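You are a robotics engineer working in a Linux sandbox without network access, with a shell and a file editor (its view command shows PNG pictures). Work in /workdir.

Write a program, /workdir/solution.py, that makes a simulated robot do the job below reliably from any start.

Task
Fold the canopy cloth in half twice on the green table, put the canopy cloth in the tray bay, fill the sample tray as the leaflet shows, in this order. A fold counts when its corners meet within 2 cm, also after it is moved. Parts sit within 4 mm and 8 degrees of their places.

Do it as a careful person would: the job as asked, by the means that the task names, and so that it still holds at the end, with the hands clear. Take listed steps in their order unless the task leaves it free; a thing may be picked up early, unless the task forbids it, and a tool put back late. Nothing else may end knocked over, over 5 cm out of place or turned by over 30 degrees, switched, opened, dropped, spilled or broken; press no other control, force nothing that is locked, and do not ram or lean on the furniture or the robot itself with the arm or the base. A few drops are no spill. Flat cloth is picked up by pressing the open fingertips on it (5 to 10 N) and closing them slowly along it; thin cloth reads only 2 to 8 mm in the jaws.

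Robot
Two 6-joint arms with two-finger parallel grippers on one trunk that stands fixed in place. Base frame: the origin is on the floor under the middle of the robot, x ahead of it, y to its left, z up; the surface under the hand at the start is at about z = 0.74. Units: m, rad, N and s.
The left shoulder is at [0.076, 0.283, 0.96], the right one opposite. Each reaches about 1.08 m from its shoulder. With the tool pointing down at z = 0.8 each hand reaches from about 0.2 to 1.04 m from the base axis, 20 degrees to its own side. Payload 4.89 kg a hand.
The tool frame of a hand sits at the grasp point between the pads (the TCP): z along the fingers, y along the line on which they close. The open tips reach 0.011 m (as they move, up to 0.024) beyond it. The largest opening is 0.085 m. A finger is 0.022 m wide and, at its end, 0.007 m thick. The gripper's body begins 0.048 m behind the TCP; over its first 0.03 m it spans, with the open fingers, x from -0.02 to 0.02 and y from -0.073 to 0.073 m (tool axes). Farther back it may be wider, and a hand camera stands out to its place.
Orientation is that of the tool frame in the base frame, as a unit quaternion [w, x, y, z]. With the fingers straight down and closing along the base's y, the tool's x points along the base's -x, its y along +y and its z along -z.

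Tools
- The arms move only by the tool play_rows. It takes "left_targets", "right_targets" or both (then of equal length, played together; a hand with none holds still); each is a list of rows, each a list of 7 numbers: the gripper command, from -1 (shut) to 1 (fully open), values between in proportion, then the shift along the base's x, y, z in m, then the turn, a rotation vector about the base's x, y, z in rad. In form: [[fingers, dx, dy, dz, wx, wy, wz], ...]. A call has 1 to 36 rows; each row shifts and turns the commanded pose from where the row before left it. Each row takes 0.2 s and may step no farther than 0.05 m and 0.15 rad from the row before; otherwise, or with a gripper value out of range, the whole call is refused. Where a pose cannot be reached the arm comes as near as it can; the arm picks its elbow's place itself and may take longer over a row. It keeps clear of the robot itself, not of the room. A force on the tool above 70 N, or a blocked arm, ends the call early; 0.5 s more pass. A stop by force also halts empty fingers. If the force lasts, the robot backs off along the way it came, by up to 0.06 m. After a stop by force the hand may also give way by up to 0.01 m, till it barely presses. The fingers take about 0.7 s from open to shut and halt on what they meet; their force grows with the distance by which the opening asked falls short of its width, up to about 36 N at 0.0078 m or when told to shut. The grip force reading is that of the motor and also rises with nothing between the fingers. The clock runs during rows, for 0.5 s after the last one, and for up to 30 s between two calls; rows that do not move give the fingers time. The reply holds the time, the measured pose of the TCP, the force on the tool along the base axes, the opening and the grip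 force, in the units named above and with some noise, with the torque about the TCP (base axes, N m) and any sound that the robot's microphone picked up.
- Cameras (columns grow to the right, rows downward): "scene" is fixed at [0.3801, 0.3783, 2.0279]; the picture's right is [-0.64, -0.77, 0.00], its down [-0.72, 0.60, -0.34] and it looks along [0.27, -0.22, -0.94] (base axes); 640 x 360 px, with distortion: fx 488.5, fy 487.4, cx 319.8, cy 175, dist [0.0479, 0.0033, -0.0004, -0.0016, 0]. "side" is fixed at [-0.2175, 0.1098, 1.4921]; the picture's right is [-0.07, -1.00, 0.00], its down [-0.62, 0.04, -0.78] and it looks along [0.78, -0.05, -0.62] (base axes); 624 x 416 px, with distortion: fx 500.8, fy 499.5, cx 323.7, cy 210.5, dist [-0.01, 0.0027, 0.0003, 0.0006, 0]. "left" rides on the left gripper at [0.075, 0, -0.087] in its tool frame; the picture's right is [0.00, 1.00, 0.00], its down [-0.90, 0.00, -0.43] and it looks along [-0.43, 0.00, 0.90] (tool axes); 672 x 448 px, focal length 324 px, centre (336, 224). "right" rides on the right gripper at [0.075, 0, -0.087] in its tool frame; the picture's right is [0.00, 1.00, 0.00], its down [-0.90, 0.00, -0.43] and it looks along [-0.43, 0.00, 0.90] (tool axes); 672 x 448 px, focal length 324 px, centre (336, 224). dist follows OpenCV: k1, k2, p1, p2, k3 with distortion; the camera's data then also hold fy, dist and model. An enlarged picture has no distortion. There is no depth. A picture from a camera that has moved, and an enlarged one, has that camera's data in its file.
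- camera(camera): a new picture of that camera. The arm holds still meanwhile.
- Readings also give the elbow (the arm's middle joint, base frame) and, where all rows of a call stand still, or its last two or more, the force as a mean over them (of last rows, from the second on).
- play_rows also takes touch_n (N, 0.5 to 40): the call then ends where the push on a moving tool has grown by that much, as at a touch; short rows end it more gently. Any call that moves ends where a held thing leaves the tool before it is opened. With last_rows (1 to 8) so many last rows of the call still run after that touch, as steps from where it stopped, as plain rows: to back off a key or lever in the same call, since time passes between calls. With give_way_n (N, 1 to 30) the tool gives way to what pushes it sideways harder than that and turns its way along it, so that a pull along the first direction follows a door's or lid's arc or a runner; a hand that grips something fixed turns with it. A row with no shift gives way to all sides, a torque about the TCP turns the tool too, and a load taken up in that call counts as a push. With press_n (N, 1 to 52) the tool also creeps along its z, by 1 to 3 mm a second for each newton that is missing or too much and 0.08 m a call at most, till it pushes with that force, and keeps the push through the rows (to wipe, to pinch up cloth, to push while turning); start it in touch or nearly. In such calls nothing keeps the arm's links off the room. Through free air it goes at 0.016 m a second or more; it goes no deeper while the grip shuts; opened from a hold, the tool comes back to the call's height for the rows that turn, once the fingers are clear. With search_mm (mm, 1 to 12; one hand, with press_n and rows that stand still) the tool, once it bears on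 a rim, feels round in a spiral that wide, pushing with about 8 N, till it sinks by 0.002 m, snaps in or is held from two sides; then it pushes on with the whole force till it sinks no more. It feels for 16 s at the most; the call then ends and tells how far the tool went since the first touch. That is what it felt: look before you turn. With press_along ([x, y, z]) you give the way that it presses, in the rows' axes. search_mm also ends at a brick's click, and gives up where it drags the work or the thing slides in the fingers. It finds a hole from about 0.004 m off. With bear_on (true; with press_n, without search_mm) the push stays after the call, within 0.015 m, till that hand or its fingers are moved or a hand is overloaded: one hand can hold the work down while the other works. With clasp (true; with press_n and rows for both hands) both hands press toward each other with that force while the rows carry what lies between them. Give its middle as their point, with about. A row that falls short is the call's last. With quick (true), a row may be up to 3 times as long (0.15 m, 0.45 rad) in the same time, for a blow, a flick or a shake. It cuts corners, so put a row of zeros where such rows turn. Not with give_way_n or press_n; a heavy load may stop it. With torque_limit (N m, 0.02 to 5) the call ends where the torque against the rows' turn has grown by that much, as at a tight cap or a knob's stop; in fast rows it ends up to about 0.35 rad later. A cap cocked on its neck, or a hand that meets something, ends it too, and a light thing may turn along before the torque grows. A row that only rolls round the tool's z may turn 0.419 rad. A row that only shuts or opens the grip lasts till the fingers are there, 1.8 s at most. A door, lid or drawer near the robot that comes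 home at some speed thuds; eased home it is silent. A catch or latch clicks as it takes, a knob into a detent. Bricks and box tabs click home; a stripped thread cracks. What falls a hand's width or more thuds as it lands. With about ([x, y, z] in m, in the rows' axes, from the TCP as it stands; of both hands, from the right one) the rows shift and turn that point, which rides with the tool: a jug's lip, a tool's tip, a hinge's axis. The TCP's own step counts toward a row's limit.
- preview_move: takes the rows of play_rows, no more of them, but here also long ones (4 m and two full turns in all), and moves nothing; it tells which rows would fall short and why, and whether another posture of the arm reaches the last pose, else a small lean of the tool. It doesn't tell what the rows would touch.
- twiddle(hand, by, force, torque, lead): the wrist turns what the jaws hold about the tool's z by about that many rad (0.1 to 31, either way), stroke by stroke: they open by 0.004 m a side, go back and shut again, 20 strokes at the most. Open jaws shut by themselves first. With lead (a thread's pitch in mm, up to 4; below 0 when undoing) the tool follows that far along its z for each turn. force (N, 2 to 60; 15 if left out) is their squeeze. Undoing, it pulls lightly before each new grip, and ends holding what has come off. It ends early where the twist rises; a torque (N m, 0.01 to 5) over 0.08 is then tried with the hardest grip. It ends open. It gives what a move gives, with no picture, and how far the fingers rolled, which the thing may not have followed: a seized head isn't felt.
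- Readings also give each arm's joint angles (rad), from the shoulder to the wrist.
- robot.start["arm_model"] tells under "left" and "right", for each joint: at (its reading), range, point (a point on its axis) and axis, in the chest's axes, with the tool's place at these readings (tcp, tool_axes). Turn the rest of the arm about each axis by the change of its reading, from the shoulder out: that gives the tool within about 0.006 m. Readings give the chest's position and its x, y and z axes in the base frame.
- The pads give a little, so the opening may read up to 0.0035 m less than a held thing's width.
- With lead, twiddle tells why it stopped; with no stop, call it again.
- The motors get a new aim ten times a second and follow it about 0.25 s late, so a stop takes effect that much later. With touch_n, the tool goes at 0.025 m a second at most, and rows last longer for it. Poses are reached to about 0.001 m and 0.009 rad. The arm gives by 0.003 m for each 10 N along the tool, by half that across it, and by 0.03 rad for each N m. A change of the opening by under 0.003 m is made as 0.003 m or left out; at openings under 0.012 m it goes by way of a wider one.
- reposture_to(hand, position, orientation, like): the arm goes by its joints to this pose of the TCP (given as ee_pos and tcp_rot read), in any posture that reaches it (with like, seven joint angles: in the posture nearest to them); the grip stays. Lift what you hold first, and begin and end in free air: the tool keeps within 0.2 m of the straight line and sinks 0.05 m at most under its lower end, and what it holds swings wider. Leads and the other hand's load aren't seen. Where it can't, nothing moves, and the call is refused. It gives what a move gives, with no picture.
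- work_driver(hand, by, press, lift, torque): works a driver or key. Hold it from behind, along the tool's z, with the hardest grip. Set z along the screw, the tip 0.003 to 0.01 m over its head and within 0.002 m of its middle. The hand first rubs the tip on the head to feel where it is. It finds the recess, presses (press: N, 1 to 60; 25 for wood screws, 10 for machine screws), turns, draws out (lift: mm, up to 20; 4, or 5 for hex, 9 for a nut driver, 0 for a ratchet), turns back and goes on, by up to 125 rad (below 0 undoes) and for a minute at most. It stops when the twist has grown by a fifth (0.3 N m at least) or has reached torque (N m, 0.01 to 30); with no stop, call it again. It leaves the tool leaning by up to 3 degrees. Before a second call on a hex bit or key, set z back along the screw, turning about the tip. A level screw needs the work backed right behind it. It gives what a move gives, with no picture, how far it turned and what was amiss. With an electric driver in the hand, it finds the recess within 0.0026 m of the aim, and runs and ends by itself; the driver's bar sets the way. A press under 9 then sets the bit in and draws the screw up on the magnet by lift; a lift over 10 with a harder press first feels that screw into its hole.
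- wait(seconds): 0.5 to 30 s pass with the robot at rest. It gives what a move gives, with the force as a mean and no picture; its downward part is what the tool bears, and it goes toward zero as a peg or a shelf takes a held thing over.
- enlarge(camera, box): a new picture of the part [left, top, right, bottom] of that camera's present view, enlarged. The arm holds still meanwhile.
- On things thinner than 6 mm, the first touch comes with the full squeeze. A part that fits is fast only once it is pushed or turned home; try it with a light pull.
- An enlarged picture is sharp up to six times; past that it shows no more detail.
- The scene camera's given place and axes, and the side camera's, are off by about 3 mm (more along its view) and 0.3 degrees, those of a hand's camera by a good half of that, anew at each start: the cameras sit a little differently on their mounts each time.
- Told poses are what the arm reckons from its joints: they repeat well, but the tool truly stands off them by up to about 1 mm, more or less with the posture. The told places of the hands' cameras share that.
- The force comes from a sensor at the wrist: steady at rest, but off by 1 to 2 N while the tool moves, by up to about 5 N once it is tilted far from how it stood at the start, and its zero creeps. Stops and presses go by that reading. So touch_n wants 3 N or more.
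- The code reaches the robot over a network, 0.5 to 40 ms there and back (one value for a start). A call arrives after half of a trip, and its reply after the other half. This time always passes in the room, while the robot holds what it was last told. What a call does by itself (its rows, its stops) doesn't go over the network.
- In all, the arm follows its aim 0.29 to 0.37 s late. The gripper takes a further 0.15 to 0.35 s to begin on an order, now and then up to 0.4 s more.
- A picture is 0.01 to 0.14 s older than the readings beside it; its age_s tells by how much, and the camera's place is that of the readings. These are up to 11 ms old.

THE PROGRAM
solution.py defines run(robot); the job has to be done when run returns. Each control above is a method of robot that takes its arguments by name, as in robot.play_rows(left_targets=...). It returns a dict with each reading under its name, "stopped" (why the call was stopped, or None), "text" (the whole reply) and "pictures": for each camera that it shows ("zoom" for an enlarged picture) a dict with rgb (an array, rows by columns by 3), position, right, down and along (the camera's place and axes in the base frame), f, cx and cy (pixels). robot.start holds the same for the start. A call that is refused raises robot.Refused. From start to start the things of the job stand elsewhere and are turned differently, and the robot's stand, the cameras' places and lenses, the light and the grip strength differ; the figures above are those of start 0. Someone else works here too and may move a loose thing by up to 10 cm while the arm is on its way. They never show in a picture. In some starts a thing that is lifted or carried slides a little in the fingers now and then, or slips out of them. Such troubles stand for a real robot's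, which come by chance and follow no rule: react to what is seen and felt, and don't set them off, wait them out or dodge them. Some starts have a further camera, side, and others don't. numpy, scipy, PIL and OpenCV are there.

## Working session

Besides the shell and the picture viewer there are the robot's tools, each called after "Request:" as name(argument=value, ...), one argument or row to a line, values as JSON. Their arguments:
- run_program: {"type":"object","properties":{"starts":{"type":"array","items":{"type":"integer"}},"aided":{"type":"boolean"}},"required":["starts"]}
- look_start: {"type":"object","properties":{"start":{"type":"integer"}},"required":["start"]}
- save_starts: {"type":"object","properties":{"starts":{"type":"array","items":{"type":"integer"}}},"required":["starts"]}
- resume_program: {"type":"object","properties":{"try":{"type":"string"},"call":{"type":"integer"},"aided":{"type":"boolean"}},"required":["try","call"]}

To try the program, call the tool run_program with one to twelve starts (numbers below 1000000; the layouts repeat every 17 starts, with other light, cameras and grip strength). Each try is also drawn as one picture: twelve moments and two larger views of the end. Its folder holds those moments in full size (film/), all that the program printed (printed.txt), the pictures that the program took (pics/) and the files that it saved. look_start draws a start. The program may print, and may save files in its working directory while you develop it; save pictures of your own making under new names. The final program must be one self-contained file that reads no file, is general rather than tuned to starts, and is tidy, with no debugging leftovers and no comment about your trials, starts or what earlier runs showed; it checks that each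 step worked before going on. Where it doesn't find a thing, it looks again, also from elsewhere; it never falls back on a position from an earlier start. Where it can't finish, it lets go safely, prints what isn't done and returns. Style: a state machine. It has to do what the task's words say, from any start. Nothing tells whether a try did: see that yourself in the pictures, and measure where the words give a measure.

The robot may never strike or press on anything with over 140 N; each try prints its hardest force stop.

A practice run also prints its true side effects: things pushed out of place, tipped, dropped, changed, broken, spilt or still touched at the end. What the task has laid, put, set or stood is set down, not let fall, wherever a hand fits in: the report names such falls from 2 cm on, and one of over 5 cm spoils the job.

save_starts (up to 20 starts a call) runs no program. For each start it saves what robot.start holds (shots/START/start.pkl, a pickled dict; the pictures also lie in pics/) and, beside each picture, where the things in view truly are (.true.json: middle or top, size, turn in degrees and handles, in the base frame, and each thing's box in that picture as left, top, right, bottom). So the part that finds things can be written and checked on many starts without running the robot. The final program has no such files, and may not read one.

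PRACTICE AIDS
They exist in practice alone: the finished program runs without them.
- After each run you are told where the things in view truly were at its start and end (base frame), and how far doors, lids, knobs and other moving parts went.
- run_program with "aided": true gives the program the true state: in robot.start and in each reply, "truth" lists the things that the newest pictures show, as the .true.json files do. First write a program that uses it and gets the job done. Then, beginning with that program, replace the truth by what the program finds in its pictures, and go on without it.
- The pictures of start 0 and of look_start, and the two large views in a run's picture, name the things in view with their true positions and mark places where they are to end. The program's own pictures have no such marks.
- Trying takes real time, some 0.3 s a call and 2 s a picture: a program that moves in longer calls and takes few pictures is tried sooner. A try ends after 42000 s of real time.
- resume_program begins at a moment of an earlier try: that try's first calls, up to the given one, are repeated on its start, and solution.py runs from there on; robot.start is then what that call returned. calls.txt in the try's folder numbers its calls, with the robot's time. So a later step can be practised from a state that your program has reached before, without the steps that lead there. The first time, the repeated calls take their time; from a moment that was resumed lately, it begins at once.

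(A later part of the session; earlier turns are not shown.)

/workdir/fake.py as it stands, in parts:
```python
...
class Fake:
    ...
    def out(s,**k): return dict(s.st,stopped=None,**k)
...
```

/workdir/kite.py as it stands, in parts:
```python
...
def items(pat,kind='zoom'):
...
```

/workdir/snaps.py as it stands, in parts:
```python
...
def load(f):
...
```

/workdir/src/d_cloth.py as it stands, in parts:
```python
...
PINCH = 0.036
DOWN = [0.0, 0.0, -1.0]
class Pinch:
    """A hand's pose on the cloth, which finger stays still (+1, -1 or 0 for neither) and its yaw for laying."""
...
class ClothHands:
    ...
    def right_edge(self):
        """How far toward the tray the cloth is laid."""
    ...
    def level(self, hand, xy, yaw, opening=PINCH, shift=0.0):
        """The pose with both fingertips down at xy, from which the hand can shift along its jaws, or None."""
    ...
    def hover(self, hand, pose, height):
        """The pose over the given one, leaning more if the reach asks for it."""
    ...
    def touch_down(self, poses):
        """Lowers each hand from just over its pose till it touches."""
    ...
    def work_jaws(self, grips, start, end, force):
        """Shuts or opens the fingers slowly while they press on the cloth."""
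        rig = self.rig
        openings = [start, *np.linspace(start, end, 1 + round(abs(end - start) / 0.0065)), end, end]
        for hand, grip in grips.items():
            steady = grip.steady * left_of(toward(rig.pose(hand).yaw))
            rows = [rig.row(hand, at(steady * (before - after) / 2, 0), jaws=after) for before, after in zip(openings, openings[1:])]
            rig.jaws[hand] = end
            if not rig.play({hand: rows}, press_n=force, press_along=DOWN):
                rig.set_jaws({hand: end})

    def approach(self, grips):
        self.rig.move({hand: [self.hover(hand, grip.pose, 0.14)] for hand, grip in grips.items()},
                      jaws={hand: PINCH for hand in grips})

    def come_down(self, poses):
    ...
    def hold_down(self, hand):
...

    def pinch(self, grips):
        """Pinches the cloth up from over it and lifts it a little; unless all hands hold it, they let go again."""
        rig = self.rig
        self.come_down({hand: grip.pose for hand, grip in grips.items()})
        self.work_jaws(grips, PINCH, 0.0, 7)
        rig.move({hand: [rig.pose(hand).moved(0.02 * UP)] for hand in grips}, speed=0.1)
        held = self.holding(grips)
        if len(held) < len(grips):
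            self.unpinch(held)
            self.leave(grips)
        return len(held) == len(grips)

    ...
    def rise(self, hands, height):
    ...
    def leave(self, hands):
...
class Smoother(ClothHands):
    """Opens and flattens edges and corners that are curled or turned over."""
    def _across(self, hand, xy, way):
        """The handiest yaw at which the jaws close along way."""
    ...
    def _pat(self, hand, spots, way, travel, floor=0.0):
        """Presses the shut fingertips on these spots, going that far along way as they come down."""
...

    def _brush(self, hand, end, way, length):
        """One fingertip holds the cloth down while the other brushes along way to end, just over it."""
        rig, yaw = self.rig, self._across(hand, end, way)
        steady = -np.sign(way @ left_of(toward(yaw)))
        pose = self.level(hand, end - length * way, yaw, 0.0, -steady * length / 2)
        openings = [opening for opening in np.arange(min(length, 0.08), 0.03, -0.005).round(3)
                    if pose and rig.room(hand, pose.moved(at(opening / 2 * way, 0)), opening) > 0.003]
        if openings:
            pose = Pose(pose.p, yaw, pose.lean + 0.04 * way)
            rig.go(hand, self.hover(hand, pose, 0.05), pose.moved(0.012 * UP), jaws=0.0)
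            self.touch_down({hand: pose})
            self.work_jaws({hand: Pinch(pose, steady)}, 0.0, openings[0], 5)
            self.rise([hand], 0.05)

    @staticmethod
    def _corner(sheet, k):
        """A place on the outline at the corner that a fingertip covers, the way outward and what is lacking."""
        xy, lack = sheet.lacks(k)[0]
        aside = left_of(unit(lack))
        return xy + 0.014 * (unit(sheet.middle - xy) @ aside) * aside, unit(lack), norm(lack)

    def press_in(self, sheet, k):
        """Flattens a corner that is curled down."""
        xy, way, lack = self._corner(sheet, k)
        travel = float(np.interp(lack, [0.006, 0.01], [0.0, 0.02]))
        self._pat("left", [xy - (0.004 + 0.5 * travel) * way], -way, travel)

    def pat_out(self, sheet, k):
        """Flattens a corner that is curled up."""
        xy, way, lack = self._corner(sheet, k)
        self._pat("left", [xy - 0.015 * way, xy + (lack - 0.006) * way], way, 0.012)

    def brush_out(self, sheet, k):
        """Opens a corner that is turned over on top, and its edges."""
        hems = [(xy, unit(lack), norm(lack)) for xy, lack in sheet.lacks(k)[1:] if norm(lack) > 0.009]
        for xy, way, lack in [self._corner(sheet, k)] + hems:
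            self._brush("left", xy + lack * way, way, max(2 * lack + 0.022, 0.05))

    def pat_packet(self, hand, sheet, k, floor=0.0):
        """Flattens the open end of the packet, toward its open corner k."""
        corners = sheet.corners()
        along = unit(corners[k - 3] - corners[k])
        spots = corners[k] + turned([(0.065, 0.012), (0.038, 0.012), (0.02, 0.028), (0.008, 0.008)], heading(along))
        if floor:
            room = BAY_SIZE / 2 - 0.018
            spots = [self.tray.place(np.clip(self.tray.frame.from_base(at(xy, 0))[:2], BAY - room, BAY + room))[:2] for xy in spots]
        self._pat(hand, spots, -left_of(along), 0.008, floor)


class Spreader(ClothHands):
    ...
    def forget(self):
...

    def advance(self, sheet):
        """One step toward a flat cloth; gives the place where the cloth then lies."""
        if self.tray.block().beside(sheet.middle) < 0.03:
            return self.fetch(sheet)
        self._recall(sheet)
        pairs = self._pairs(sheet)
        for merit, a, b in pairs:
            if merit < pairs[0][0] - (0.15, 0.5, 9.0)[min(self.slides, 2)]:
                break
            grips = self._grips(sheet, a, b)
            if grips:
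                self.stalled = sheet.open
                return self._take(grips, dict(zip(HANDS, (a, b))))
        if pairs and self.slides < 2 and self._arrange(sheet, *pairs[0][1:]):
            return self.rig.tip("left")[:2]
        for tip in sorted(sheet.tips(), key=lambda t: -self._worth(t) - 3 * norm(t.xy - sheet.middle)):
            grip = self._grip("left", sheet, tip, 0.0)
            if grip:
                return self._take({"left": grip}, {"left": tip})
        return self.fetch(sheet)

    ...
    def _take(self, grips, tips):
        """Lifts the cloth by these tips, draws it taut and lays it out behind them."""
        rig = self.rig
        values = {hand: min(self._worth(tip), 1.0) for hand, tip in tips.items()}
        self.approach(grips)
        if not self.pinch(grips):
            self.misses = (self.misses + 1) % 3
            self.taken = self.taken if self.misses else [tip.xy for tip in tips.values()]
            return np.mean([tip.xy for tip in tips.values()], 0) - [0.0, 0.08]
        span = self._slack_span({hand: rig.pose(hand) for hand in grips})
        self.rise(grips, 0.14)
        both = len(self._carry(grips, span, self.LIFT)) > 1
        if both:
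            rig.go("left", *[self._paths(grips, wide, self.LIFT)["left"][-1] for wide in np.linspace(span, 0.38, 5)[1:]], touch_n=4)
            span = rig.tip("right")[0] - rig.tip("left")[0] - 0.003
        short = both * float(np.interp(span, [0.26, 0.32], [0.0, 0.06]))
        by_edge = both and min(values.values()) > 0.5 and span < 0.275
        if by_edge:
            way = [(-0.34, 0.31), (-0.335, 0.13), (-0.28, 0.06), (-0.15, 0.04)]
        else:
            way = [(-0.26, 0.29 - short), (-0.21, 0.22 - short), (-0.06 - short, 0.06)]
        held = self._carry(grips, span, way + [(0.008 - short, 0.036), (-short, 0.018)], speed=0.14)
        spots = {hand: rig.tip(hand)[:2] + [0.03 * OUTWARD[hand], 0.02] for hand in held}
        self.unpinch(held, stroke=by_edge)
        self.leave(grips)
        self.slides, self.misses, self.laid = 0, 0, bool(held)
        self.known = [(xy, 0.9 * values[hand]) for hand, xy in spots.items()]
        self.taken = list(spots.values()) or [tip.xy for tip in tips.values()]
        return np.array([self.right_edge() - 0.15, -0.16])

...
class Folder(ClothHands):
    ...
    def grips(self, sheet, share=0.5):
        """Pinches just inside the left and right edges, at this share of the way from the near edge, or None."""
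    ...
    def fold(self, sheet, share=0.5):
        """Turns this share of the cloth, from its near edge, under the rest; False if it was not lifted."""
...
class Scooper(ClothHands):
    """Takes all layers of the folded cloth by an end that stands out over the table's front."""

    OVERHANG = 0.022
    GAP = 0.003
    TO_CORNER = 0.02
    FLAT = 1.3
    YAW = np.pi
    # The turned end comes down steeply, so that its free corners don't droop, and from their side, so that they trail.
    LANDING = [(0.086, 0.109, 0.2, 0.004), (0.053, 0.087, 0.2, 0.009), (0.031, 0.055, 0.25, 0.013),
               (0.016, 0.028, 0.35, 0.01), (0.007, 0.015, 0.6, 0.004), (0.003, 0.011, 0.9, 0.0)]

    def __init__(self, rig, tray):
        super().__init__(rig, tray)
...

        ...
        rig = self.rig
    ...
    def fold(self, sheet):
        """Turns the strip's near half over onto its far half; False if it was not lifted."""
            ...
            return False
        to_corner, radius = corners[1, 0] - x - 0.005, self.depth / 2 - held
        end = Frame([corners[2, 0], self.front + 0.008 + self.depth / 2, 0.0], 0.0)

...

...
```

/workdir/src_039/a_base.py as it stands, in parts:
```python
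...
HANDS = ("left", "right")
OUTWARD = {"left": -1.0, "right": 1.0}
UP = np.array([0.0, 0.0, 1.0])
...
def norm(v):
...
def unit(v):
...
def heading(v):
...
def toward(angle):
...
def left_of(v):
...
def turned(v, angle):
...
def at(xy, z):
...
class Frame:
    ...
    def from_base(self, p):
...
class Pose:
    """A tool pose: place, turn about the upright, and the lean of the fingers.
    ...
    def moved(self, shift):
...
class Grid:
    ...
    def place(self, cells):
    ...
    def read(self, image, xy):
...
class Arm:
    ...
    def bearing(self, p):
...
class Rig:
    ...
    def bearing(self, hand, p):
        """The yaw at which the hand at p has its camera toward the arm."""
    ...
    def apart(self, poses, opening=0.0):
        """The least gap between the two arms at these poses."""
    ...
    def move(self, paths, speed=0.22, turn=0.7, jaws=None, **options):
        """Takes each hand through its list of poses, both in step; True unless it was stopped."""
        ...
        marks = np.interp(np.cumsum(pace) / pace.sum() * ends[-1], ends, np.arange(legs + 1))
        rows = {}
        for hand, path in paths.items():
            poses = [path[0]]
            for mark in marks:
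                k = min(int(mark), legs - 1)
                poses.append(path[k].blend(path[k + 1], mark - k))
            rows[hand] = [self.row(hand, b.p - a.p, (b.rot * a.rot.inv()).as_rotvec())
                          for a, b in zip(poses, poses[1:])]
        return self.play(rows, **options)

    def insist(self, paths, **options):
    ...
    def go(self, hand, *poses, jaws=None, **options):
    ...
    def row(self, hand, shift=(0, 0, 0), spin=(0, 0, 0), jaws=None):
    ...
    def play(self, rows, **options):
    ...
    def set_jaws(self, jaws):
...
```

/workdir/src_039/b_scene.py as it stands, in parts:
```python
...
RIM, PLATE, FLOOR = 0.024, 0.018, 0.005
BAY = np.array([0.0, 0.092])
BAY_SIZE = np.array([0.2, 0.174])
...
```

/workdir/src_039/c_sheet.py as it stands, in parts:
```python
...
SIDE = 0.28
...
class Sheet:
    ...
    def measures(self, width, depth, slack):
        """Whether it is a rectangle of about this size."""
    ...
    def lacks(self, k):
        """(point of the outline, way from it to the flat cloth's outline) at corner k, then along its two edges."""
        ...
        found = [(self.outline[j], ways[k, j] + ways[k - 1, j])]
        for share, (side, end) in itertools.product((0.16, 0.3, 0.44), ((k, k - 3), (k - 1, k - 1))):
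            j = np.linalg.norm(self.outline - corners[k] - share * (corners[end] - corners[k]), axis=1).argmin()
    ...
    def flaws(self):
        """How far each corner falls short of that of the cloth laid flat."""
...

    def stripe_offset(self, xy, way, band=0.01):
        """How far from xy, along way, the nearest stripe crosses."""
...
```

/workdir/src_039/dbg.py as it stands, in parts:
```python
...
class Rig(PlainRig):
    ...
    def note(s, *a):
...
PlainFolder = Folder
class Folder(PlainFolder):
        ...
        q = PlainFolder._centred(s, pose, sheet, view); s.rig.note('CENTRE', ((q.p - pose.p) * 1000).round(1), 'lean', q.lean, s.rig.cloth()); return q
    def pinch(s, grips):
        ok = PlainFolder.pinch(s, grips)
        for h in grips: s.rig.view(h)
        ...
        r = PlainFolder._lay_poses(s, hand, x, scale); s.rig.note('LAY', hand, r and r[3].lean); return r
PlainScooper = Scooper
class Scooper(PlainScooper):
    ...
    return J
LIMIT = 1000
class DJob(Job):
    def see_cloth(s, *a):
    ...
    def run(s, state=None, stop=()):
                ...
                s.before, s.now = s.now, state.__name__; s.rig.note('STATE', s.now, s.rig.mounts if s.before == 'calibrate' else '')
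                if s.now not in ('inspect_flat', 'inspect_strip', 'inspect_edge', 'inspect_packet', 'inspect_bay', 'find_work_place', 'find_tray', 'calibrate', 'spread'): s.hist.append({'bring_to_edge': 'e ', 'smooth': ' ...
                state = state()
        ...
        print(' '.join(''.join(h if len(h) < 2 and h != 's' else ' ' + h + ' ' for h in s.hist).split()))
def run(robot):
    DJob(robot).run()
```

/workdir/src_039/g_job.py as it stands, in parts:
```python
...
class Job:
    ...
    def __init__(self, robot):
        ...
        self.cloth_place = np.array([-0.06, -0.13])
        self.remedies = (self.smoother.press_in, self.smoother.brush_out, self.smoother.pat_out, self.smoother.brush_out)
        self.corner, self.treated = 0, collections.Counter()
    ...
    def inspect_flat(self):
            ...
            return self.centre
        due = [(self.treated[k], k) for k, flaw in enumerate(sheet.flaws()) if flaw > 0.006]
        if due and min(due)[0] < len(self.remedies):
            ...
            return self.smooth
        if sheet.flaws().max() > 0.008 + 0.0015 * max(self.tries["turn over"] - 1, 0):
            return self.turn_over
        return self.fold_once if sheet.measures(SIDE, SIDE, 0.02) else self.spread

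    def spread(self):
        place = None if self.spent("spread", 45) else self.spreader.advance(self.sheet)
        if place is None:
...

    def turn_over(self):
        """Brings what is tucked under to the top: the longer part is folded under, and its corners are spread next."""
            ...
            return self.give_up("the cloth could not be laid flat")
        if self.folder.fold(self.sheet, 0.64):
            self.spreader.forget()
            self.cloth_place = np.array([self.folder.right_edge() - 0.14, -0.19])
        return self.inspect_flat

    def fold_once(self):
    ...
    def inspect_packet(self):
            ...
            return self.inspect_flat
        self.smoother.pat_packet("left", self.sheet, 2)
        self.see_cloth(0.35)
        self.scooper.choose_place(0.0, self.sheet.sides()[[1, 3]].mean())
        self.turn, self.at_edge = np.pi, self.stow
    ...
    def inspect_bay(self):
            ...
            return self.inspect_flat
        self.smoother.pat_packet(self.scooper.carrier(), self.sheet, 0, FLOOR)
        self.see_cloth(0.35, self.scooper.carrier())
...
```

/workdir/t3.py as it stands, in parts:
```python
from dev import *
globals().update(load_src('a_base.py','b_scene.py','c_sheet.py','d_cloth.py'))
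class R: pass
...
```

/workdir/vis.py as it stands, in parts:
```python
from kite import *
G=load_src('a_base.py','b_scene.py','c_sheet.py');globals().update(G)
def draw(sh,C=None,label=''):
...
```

```bash
cd /workdir; python - <<'EOF'
def sub(f,a,b):
    s=open('src/'+f).read(); assert s.count(a)==1,(f,a,s.count(a)); open('src/'+f,'w').write(s.replace(a,b))
def cut(f,a,b,new):
    s=open('src/'+f).read(); i=s.index(a); j=s.index(b,i); open('src/'+f,'w').write(s[:i]+new+s[j:])
sub('c_sheet.py','(0.16, 0.3, 0.44)','(0.1, 0.21, 0.32, 0.43)')
sub('c_sheet.py','''    def stripe_offset(''','''    def skew(self):
        """By how much the diagonal from the near left corner is longer than the other."""
        a, b, c, d = (self.lacks(k)[0][0] for k in range(4))
        return norm(a - c) - norm(b - d)

    def stripe_offset(''')
cut('d_cloth.py','''        for hand, grip in grips.items():
            steady = grip.steady''','    def approach','''        rows = {}
        for hand, grip in grips.items():
            steady = grip.steady * left_of(toward(rig.pose(hand).yaw))
            rows[hand] = [rig.row(hand, at(steady * (before - after) / 2, 0), jaws=after)
                          for before, after in zip(openings, openings[1:])]
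            rig.jaws[hand] = end
        if not rig.play(rows, press_n=force, press_along=DOWN):
            rig.set_jaws({hand: end for hand in grips})

''')
sub('d_cloth.py','def pinch(self, grips):','def pinch(self, grips, together=False):')
sub('d_cloth.py','''        self.work_jaws(grips, PINCH, 0.0, 7)
''','''        for some in [grips] if together else [{hand: grip} for hand, grip in grips.items()]:
            self.work_jaws(some, PINCH, 0.0, 7.5)
''')
cut('d_cloth.py','    def _brush(','    @staticmethod\n    def _corner','''    def _sweep(self, xy, way, first, last, lean, force):
        """One fingertip holds the cloth down at xy while the jaws open along way; a lean lifts the other off it."""
        rig, hand = self.rig, "left"
        yaw = self._across(hand, xy, way)
        steady = -np.sign(way @ left_of(toward(yaw)))
        pose = self.level(hand, xy + first / 2 * way, yaw, first, steady * (first - last) / 2)
        openings = [opening for opening in np.arange(last, first + 0.009, -0.005).round(3)
                    if pose and rig.room(hand, pose.moved(at((opening - first) / 2 * way, 0)), opening) > 0.003]
        if openings:
            pose = Pose(pose.p, yaw, pose.lean + lean * way)
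            rig.go(hand, self.hover(hand, pose, 0.05), pose.moved(0.018 * UP), jaws=first)
            self.touch_down({hand: pose})
            self.work_jaws({hand: Pinch(pose, steady)}, first, openings[0], force)
            self.rise([hand], 0.05)

''')
cut('d_cloth.py','    def press_in(','    def pat_out','''    def ease_out(self, sheet, k):
        """Stretches a corner that has a notch beside it, which is a pleat, and brushes any other."""
        (_, lack), *edges = sheet.lacks(k)[:3]
        if any(norm(notch) - lack @ unit(notch) > 0.003 for _, notch in edges):
            self.stretch_out(sheet, k, PINCH)
        else:
            self.brush_out(sheet, k)

    def stretch_out(self, sheet, k, span=0.05):
        """Draws a pleat at the corner out."""
        xy, way, _ = self._corner(sheet, k)
        self._sweep(xy - (0.011 + span) * way, way, span, span + 0.02, 0.0, 10)

''')
sub('d_cloth.py','''            self._brush("left", xy + lack * way, way, max(2 * lack + 0.022, 0.05))
''','''            length = max(2 * lack + 0.036, 0.068)
            self._sweep(xy + (lack - length) * way, way, 0.013, min(length, 0.08), 0.04, 7)

    def square_up(self, sheet):
        """Draws the cloth out along its shorter diagonal."""
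        rig, skew = self.rig, sheet.skew()
        ends = sheet.corners()[[3, 1] if skew > 0 else [0, 2]]
        way = unit(ends[0] - ends[1])
        spots = {hand: xy + 0.06 * OUTWARD[hand] * way for hand, xy in zip(HANDS, ends)}
        poses = {hand: self.level(hand, xy, rig.bearing(hand, at(xy, 0))) for hand, xy in spots.items()}
        if all(poses.values()) and rig.apart(poses, PINCH) > 0.015:
            self.approach({hand: Pinch(pose) for hand, pose in poses.items()})
            self.come_down(poses)
            self.hold_down("right")
            pull = min(abs(skew), 0.02) * way
            rig.go("left", rig.pose("left").moved(at(pull, 0)), speed=0.012, press_n=5, press_along=DOWN)
            self.leave(HANDS)
''')
sub('d_cloth.py','''    def pat_packet(self, hand, sheet, k, floor=0.0):
        """Flattens the open end of the packet, toward its open corner k."""
        corners = sheet.corners()
        along = unit(corners[k - 3] - corners[k])
        spots = corners[k] + turned([(0.065, 0.012), (0.038, 0.012), (0.02, 0.028), (0.008, 0.008)], heading(along))
        if floor:
            room = BAY_SIZE / 2 - 0.018
            spots = [self.tray.place(np.clip(self.tray.frame.from_base(at(xy, 0))[:2], BAY - room, BAY + room))[:2] for xy in spots]
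        self._pat(hand, spots, -left_of(along), 0.008, floor)
''','''    def pat_packet(self, hand, sheet):
        """Flattens the open end of the packet in the bay, toward its corners at the near left."""
        corners, room = sheet.corners(), BAY_SIZE / 2 - 0.018
        along = unit(corners[1] - corners[0])
        spots = corners[0] + turned([(0.065, 0.012), (0.038, 0.012), (0.02, 0.028), (0.008, 0.008)], heading(along))
        spots = [np.clip(self.tray.frame.from_base(at(xy, 0))[:2], BAY - room, BAY + room) for xy in spots]
        self._pat(hand, [self.tray.place(xy)[:2] for xy in spots], -left_of(along), 0.008, FLOOR)
''')
sub('d_cloth.py','''    def advance(self, sheet):''','''    def unfold(self, sheet):
        """Starts anew on a cloth that lies folded along its near side."""
        self.forget()
        corners = sheet.corners()
        self.taken, self.known = list(corners[:2]), [(xy, 1.0) for xy in corners[2:]]

    def advance(self, sheet):''')
sub('d_cloth.py','''        if not self.pinch(grips):
            return False
        rig.move({hand: [self.hover(hand, rig.pose(hand), share''','''        if not self.pinch(grips, together=True):
            return False
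        rig.move({hand: [self.hover(hand, rig.pose(hand), share''')
sub('d_cloth.py','corners[1, 0] - x - 0.005,','corners[1, 0] - x + 0.005,')
sub('d_cloth.py','''LANDING = [(0.086, 0.109, 0.2, 0.004), (0.053, 0.087, 0.2, 0.009), (0.031, 0.055, 0.25, 0.013),
               (0.016, 0.028, 0.35, 0.01), (0.007, 0.015, 0.6, 0.004), (0.003, 0.011, 0.9, 0.0)]''','''LANDING = [(0.086, 0.109, 0.2, 0.008), (0.051, 0.087, 0.2, 0.012), (0.028, 0.055, 0.25, 0.015),
               (0.012, 0.028, 0.35, 0.011), (0.003, 0.015, 0.6, 0.004), (-0.001, 0.011, 0.9, 0.0)]''')
g='g_job.py'
sub(g,'(self.smoother.press_in, self.smoother.brush_out, self.smoother.pat_out, self.smoother.brush_out)','(self.smoother.ease_out, self.smoother.stretch_out, self.smoother.ease_out, self.smoother.pat_out)')
sub(g,'if flaw > 0.006]','if flaw > 0.0065]')
sub(g,'''        if sheet.flaws().max() > 0.008 + 0.0015 * max(self.tries["turn over"] - 1, 0):
            return self.turn_over
        return self.fold_once if sheet.measures(SIDE, SIDE, 0.02) else self.spread
''','''        if sheet.flaws().max() > 0.0095 + 0.001 * self.tries["turn over"]:
            return self.turn_over
        if not sheet.measures(SIDE, SIDE, 0.02):
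            return self.spread
        return self.square_up if abs(sheet.skew()) > 0.011 and self.treated["pulls"] < 2 else self.fold_once
''')
sub(g,'''    def turn_over(self):''','''    def square_up(self):
        self.smoother.square_up(self.sheet)
        self.treated["pulls"] += 1
        return self.inspect_flat

    def turn_over(self):''')
sub(g,'''        if self.folder.fold(self.sheet, 0.64):
            self.spreader.forget()
            self.cloth_place = np.array([self.folder.right_edge() - 0.14, -0.19])
        return self.inspect_flat
''','''        if not self.folder.fold(self.sheet, 0.64) or not self.see_cloth():
            return self.inspect_flat
        self.spreader.unfold(self.sheet)
        return self.spread
''')
sub(g,'''        self.smoother.pat_packet("left", self.sheet, 2)
        self.see_cloth(0.35)
''','')
sub(g,'self.sheet, 0, FLOOR)','self.sheet)')
d='dbg.py'
sub(d,'''    def pinch(s, grips):
        ok = PlainFolder.pinch(s, grips)''','''    def pinch(s, grips, **k):
        ok = PlainFolder.pinch(s, grips, **k)''')
sub(d,"'ibob'[s.treated[s.corner] % 4]","'ereo'[s.treated[s.corner] % 4]")
sub(d,"'centre': 'c ',","'centre': 'c ', 'square_up': 'SQ%d' % (s.sheet.skew() * 1000 if s.now == 'square_up' else 0),")
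sub(d,"LIMIT = 1000","LIMIT = 800")
sub(d,"PlainScooper = Scooper","""class Smoother(Smoother):
    def _sweep(s, xy, way, first, last, lean, force):
        s.rig.note('SWEEP', 'brush' if lean else 'stretch', first); super()._sweep(xy, way, first, last, lean, force)
PlainScooper = Scooper""")
open('src/x_cloth.py','w').write('''def run(robot):
    J = DJob(robot); J.run(stop=("survey",))
    if J.now == 'inspect_bay' and J.rig.last['time'] < 480: J.run(J.survey)
''')
EOF
./build.sh a_base.py b_scene.py c_sheet.py d_cloth.py e_parts.py f_fill.py g_job.py dbg.py x_cloth.py; cat fake2.py | head -70; grep -h "STATE survey\|STATE finish" runs/031_start20[4-6]/notes.txt
python - <<'EOF'
from snaps import *
# toe test on the gallery corners
for run in sorted(glob.glob('runs/039*')):
    for f in sorted(glob.glob(run+'/snap_*spread-inspect_flat.pkl')):
        sh,C=load(f)
        if not sh.found or sh.area<.84*.28**2: continue
        sh.depth=cv2.distanceTransform(sh.mask.astype(np.uint8),cv2.DIST_L2,5)*.001;o=[]
        for k in range(4):
            (p,w),*E=sh.lacks(k)[:3];q=p+w;c=C[np.linalg.norm(C[:,:2]-q,axis=1).argmin()]
            if norm(w)>.0065: o.append('k%d %d/%d z%d notch%d'%(k,norm(w)*1000,norm(c[:2]-q)*1000,c[2]*1000,1000*max(norm(n)-w@unit(n) for _,n in E)))
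        print(run[-3:],f.split('snap_')[1][:3],'skew%d'%(sh.skew()*1000),o)
EOF
```

```text
# dry run with a rendered flat scene: python3 fake2.py START...
from fake import *
g={};exec(compile(open('/workdir/solution.py').read(),'solution.py','exec'),g)
os.chdir('/workdir/tmp')
for n in map(int,sys.argv[1:]):
    F=g['Frame'](*table(n));TF=g['Frame']([.225,-.118,0],0);box=[None]
    def render(d):
        v=g['View'](d,F);u=np.stack(np.meshgrid(np.arange(672),np.arange(448)),-1);ins=g['inside'];P=v.ground(u);im=np.zeros((448,672,3),np.uint8)+70
        im[ins(P,(1.2,.68))]=(110,150,105);im[ins(P,(.42,.3),(.11,.26))]=220
        Q=TF.from_base(v.ground(u,.018));im[ins(Q,(.212,.37))]=(60,63,72);im[ins(Q,(.2,.182),(0,-.0875))]=130
        for c,r in g['SOCKETS']: im[np.linalg.norm(Q[...,:2]-c,axis=-1)<r]=50
        now=getattr(J,'now','')
        sc=J.scooper
        c,sz={'inspect_strip':((-.05,-.21),(.28,.14)),'inspect_edge':(sc.goal(),(.14,sc.depth)),'fold_again':(sc.goal(),(.14,sc.depth)),'stow':(sc.goal(),(.14,sc.depth)),'inspect_packet':((sc.x,-.26),(.14,.14)),'inspect_bay':((.225,-.026),(.14,.14))}.get(now,((-.05,-.17),(.28,.28) if J.tries['spread']>1 else (.2,.26)))
        m=ins(P,sz,c)
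        if sz[0]==.28 and sz[1]==.28 and not J.tries['turn over'] and now=='inspect_flat': m&=np.abs(P[...,:2]-c).sum(-1)<.255
        im[m]=(35,50,120);im[m&(np.abs((P[...,:2]-c+np.array(sz)/2-.022+.028)%.056-.028)<.006).any(-1)]=(70,115,175);return cv2.GaussianBlur(im,(0,0),.7)
    fk=Fake(n,render);fk.st['left_width']=fk.st['right_width']=.085
    old=fk.play_rows
    def pr(**k):
        r=old(**k)
        for h in ('left','right'):
            fk.st[h+'_width']=r[h+'_width']=max(r[h+'_width'],.004)
            if h+'_targets' in k:
                J.rig.last=r;p=J.rig.pose(h)
                if J.rig.frame.yaw and not J.rig.reaches(h,p): print('   unreachable',J.now,h,p.p,np.array(J.rig.posture(h,p)[:3]))
        if J.rig.frame.yaw:
            a=J.rig.apart({h:J.rig.pose(h) for h in ('left','right')})
            if a<.03: print('   apart',J.now,round(a,3),J.rig.tip('left').round(2))
        return r
    fk.play_rows=pr
    J=g['DJob'](fk);J.rig.T={};print('start',n);J.run(stop=('survey',));print(round(fk.st['time']),'s',J.rig.n,'calls',{k:(b.centre-b.half).round(2).tolist() for k,b in J.rig.blocks.items() if k in('leaflet 0','tray')})
187 389 STATE survey 
418 695 STATE finish 
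162 319 STATE survey 
414 663 STATE finish 
165 341 STATE survey 
279 506 STATE survey 
330 600 STATE survey 
514 865 STATE finish 
408 095 skew14 ['k2 9/8 z2 notch4']
408 164 skew-23 ['k1 6/6 z4 notch6', 'k2 9/8 z5 notch0']
409 136 skew-34 ['k0 8/6 z11 notch0', 'k2 26/23 z1 notch3', 'k3 7/3 z1 notch0']
409 200 skew-10 ['k2 12/9 z1 notch1', 'k3 9/6 z1 notch1']
409 264 skew1 []
410 107 skew16 []
410 135 skew-13 ['k0 8/5 z10 notch4', 'k2 7/5 z1 notch-1']
412 082 skew-15 []
413 099 skew-10 ['k1 22/30 z11 notch-2', 'k2 8/7 z5 notch-1', 'k3 11/10 z3 notch2']
413 252 skew-16 ['k2 19/34 z5 notch-1']
413 323 skew-12 ['k1 9/7 z1 notch3']
414 128 skew-14 ['k1 12/15 z1 notch2', 'k2 62/62 z6 notch-1']
414 156 skew-9 ['k0 12/18 z1 notch1']
414 228 skew-5 ['k3 8/7 z9 notch8']
414 292 skew-4 ['k0 9/6 z2 notch5']
414 368 skew-2 ['k3 10/10 z18 notch0']
417 072 skew-14 ['k2 9/6 z1 notch0', 'k3 14/16 z4 notch-2']
417 146 skew-12 ['k0 9/7 z10 notch0', 'k2 8/6 z1 notch-1']
417 233 skew4 ['k2 10/7 z1 notch0', 'k3 10/8 z2 notch4']
418 246 skew-29 ['k2 52/83 z24 notch-4', 'k3 12/12 z5 notch2']
418 305 skew-9 ['k2 7/14 z20 notch7']
418 373 skew-5 ['k1 10/11 z1 notch2']
420 076 skew-25 ['k0 14/13 z14 notch-9', 'k1 7/5 z10 notch-1', 'k3 9/10 z14 notch3']
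420 151 skew4 ['k0 11/6 z10 notch0', 'k1 7/7 z15 notch0']
420 372 skew-11 ['k3 12/14 z1 notch1']
420 436 skew0 ['k0 12/11 z13 notch-1']
422 070 skew3 ['k2 9/12 z3 notch0']
423 070 skew8 ['k2 10/10 z6 notch2']
424 103 skew6 ['k0 10/8 z1 notch0', 'k2 6/3 z1 notch-1']
424 212 skew-19 ['k2 15/9 z1 notch-1', 'k3 9/9 z11 notch3']
424 285 skew-8 ['k0 12/11 z1 notch1', 'k2 10/5 z1 notch0']
```

```bash
cd /workdir && wc -l src/*.py && cat build.sh
```

```text
   491 src/a_base.py
   261 src/b_scene.py
   208 src/c_sheet.py
   691 src/d_cloth.py
   133 src/dbg.py
   310 src/e_parts.py
   376 src/f_fill.py
   350 src/g_job.py
    37 src/x_carry.py
     3 src/x_cloth.py
    17 src/x_drop.py
    47 src/x_exp.py
    39 src/x_exp38.py
    10 src/x_look.py
     9 src/x_parts.py
    73 src/x_pinch.py
     2 src/x_res.py
    21 src/x_spread.py
  3078 total
#!/bin/bash
# build.sh a b c -> solution.py ; stdin appended if "-" is given
cd /workdir/src; cat "$@" > /workdir/solution.py; python3 -m py_compile /workdir/solution.py
```

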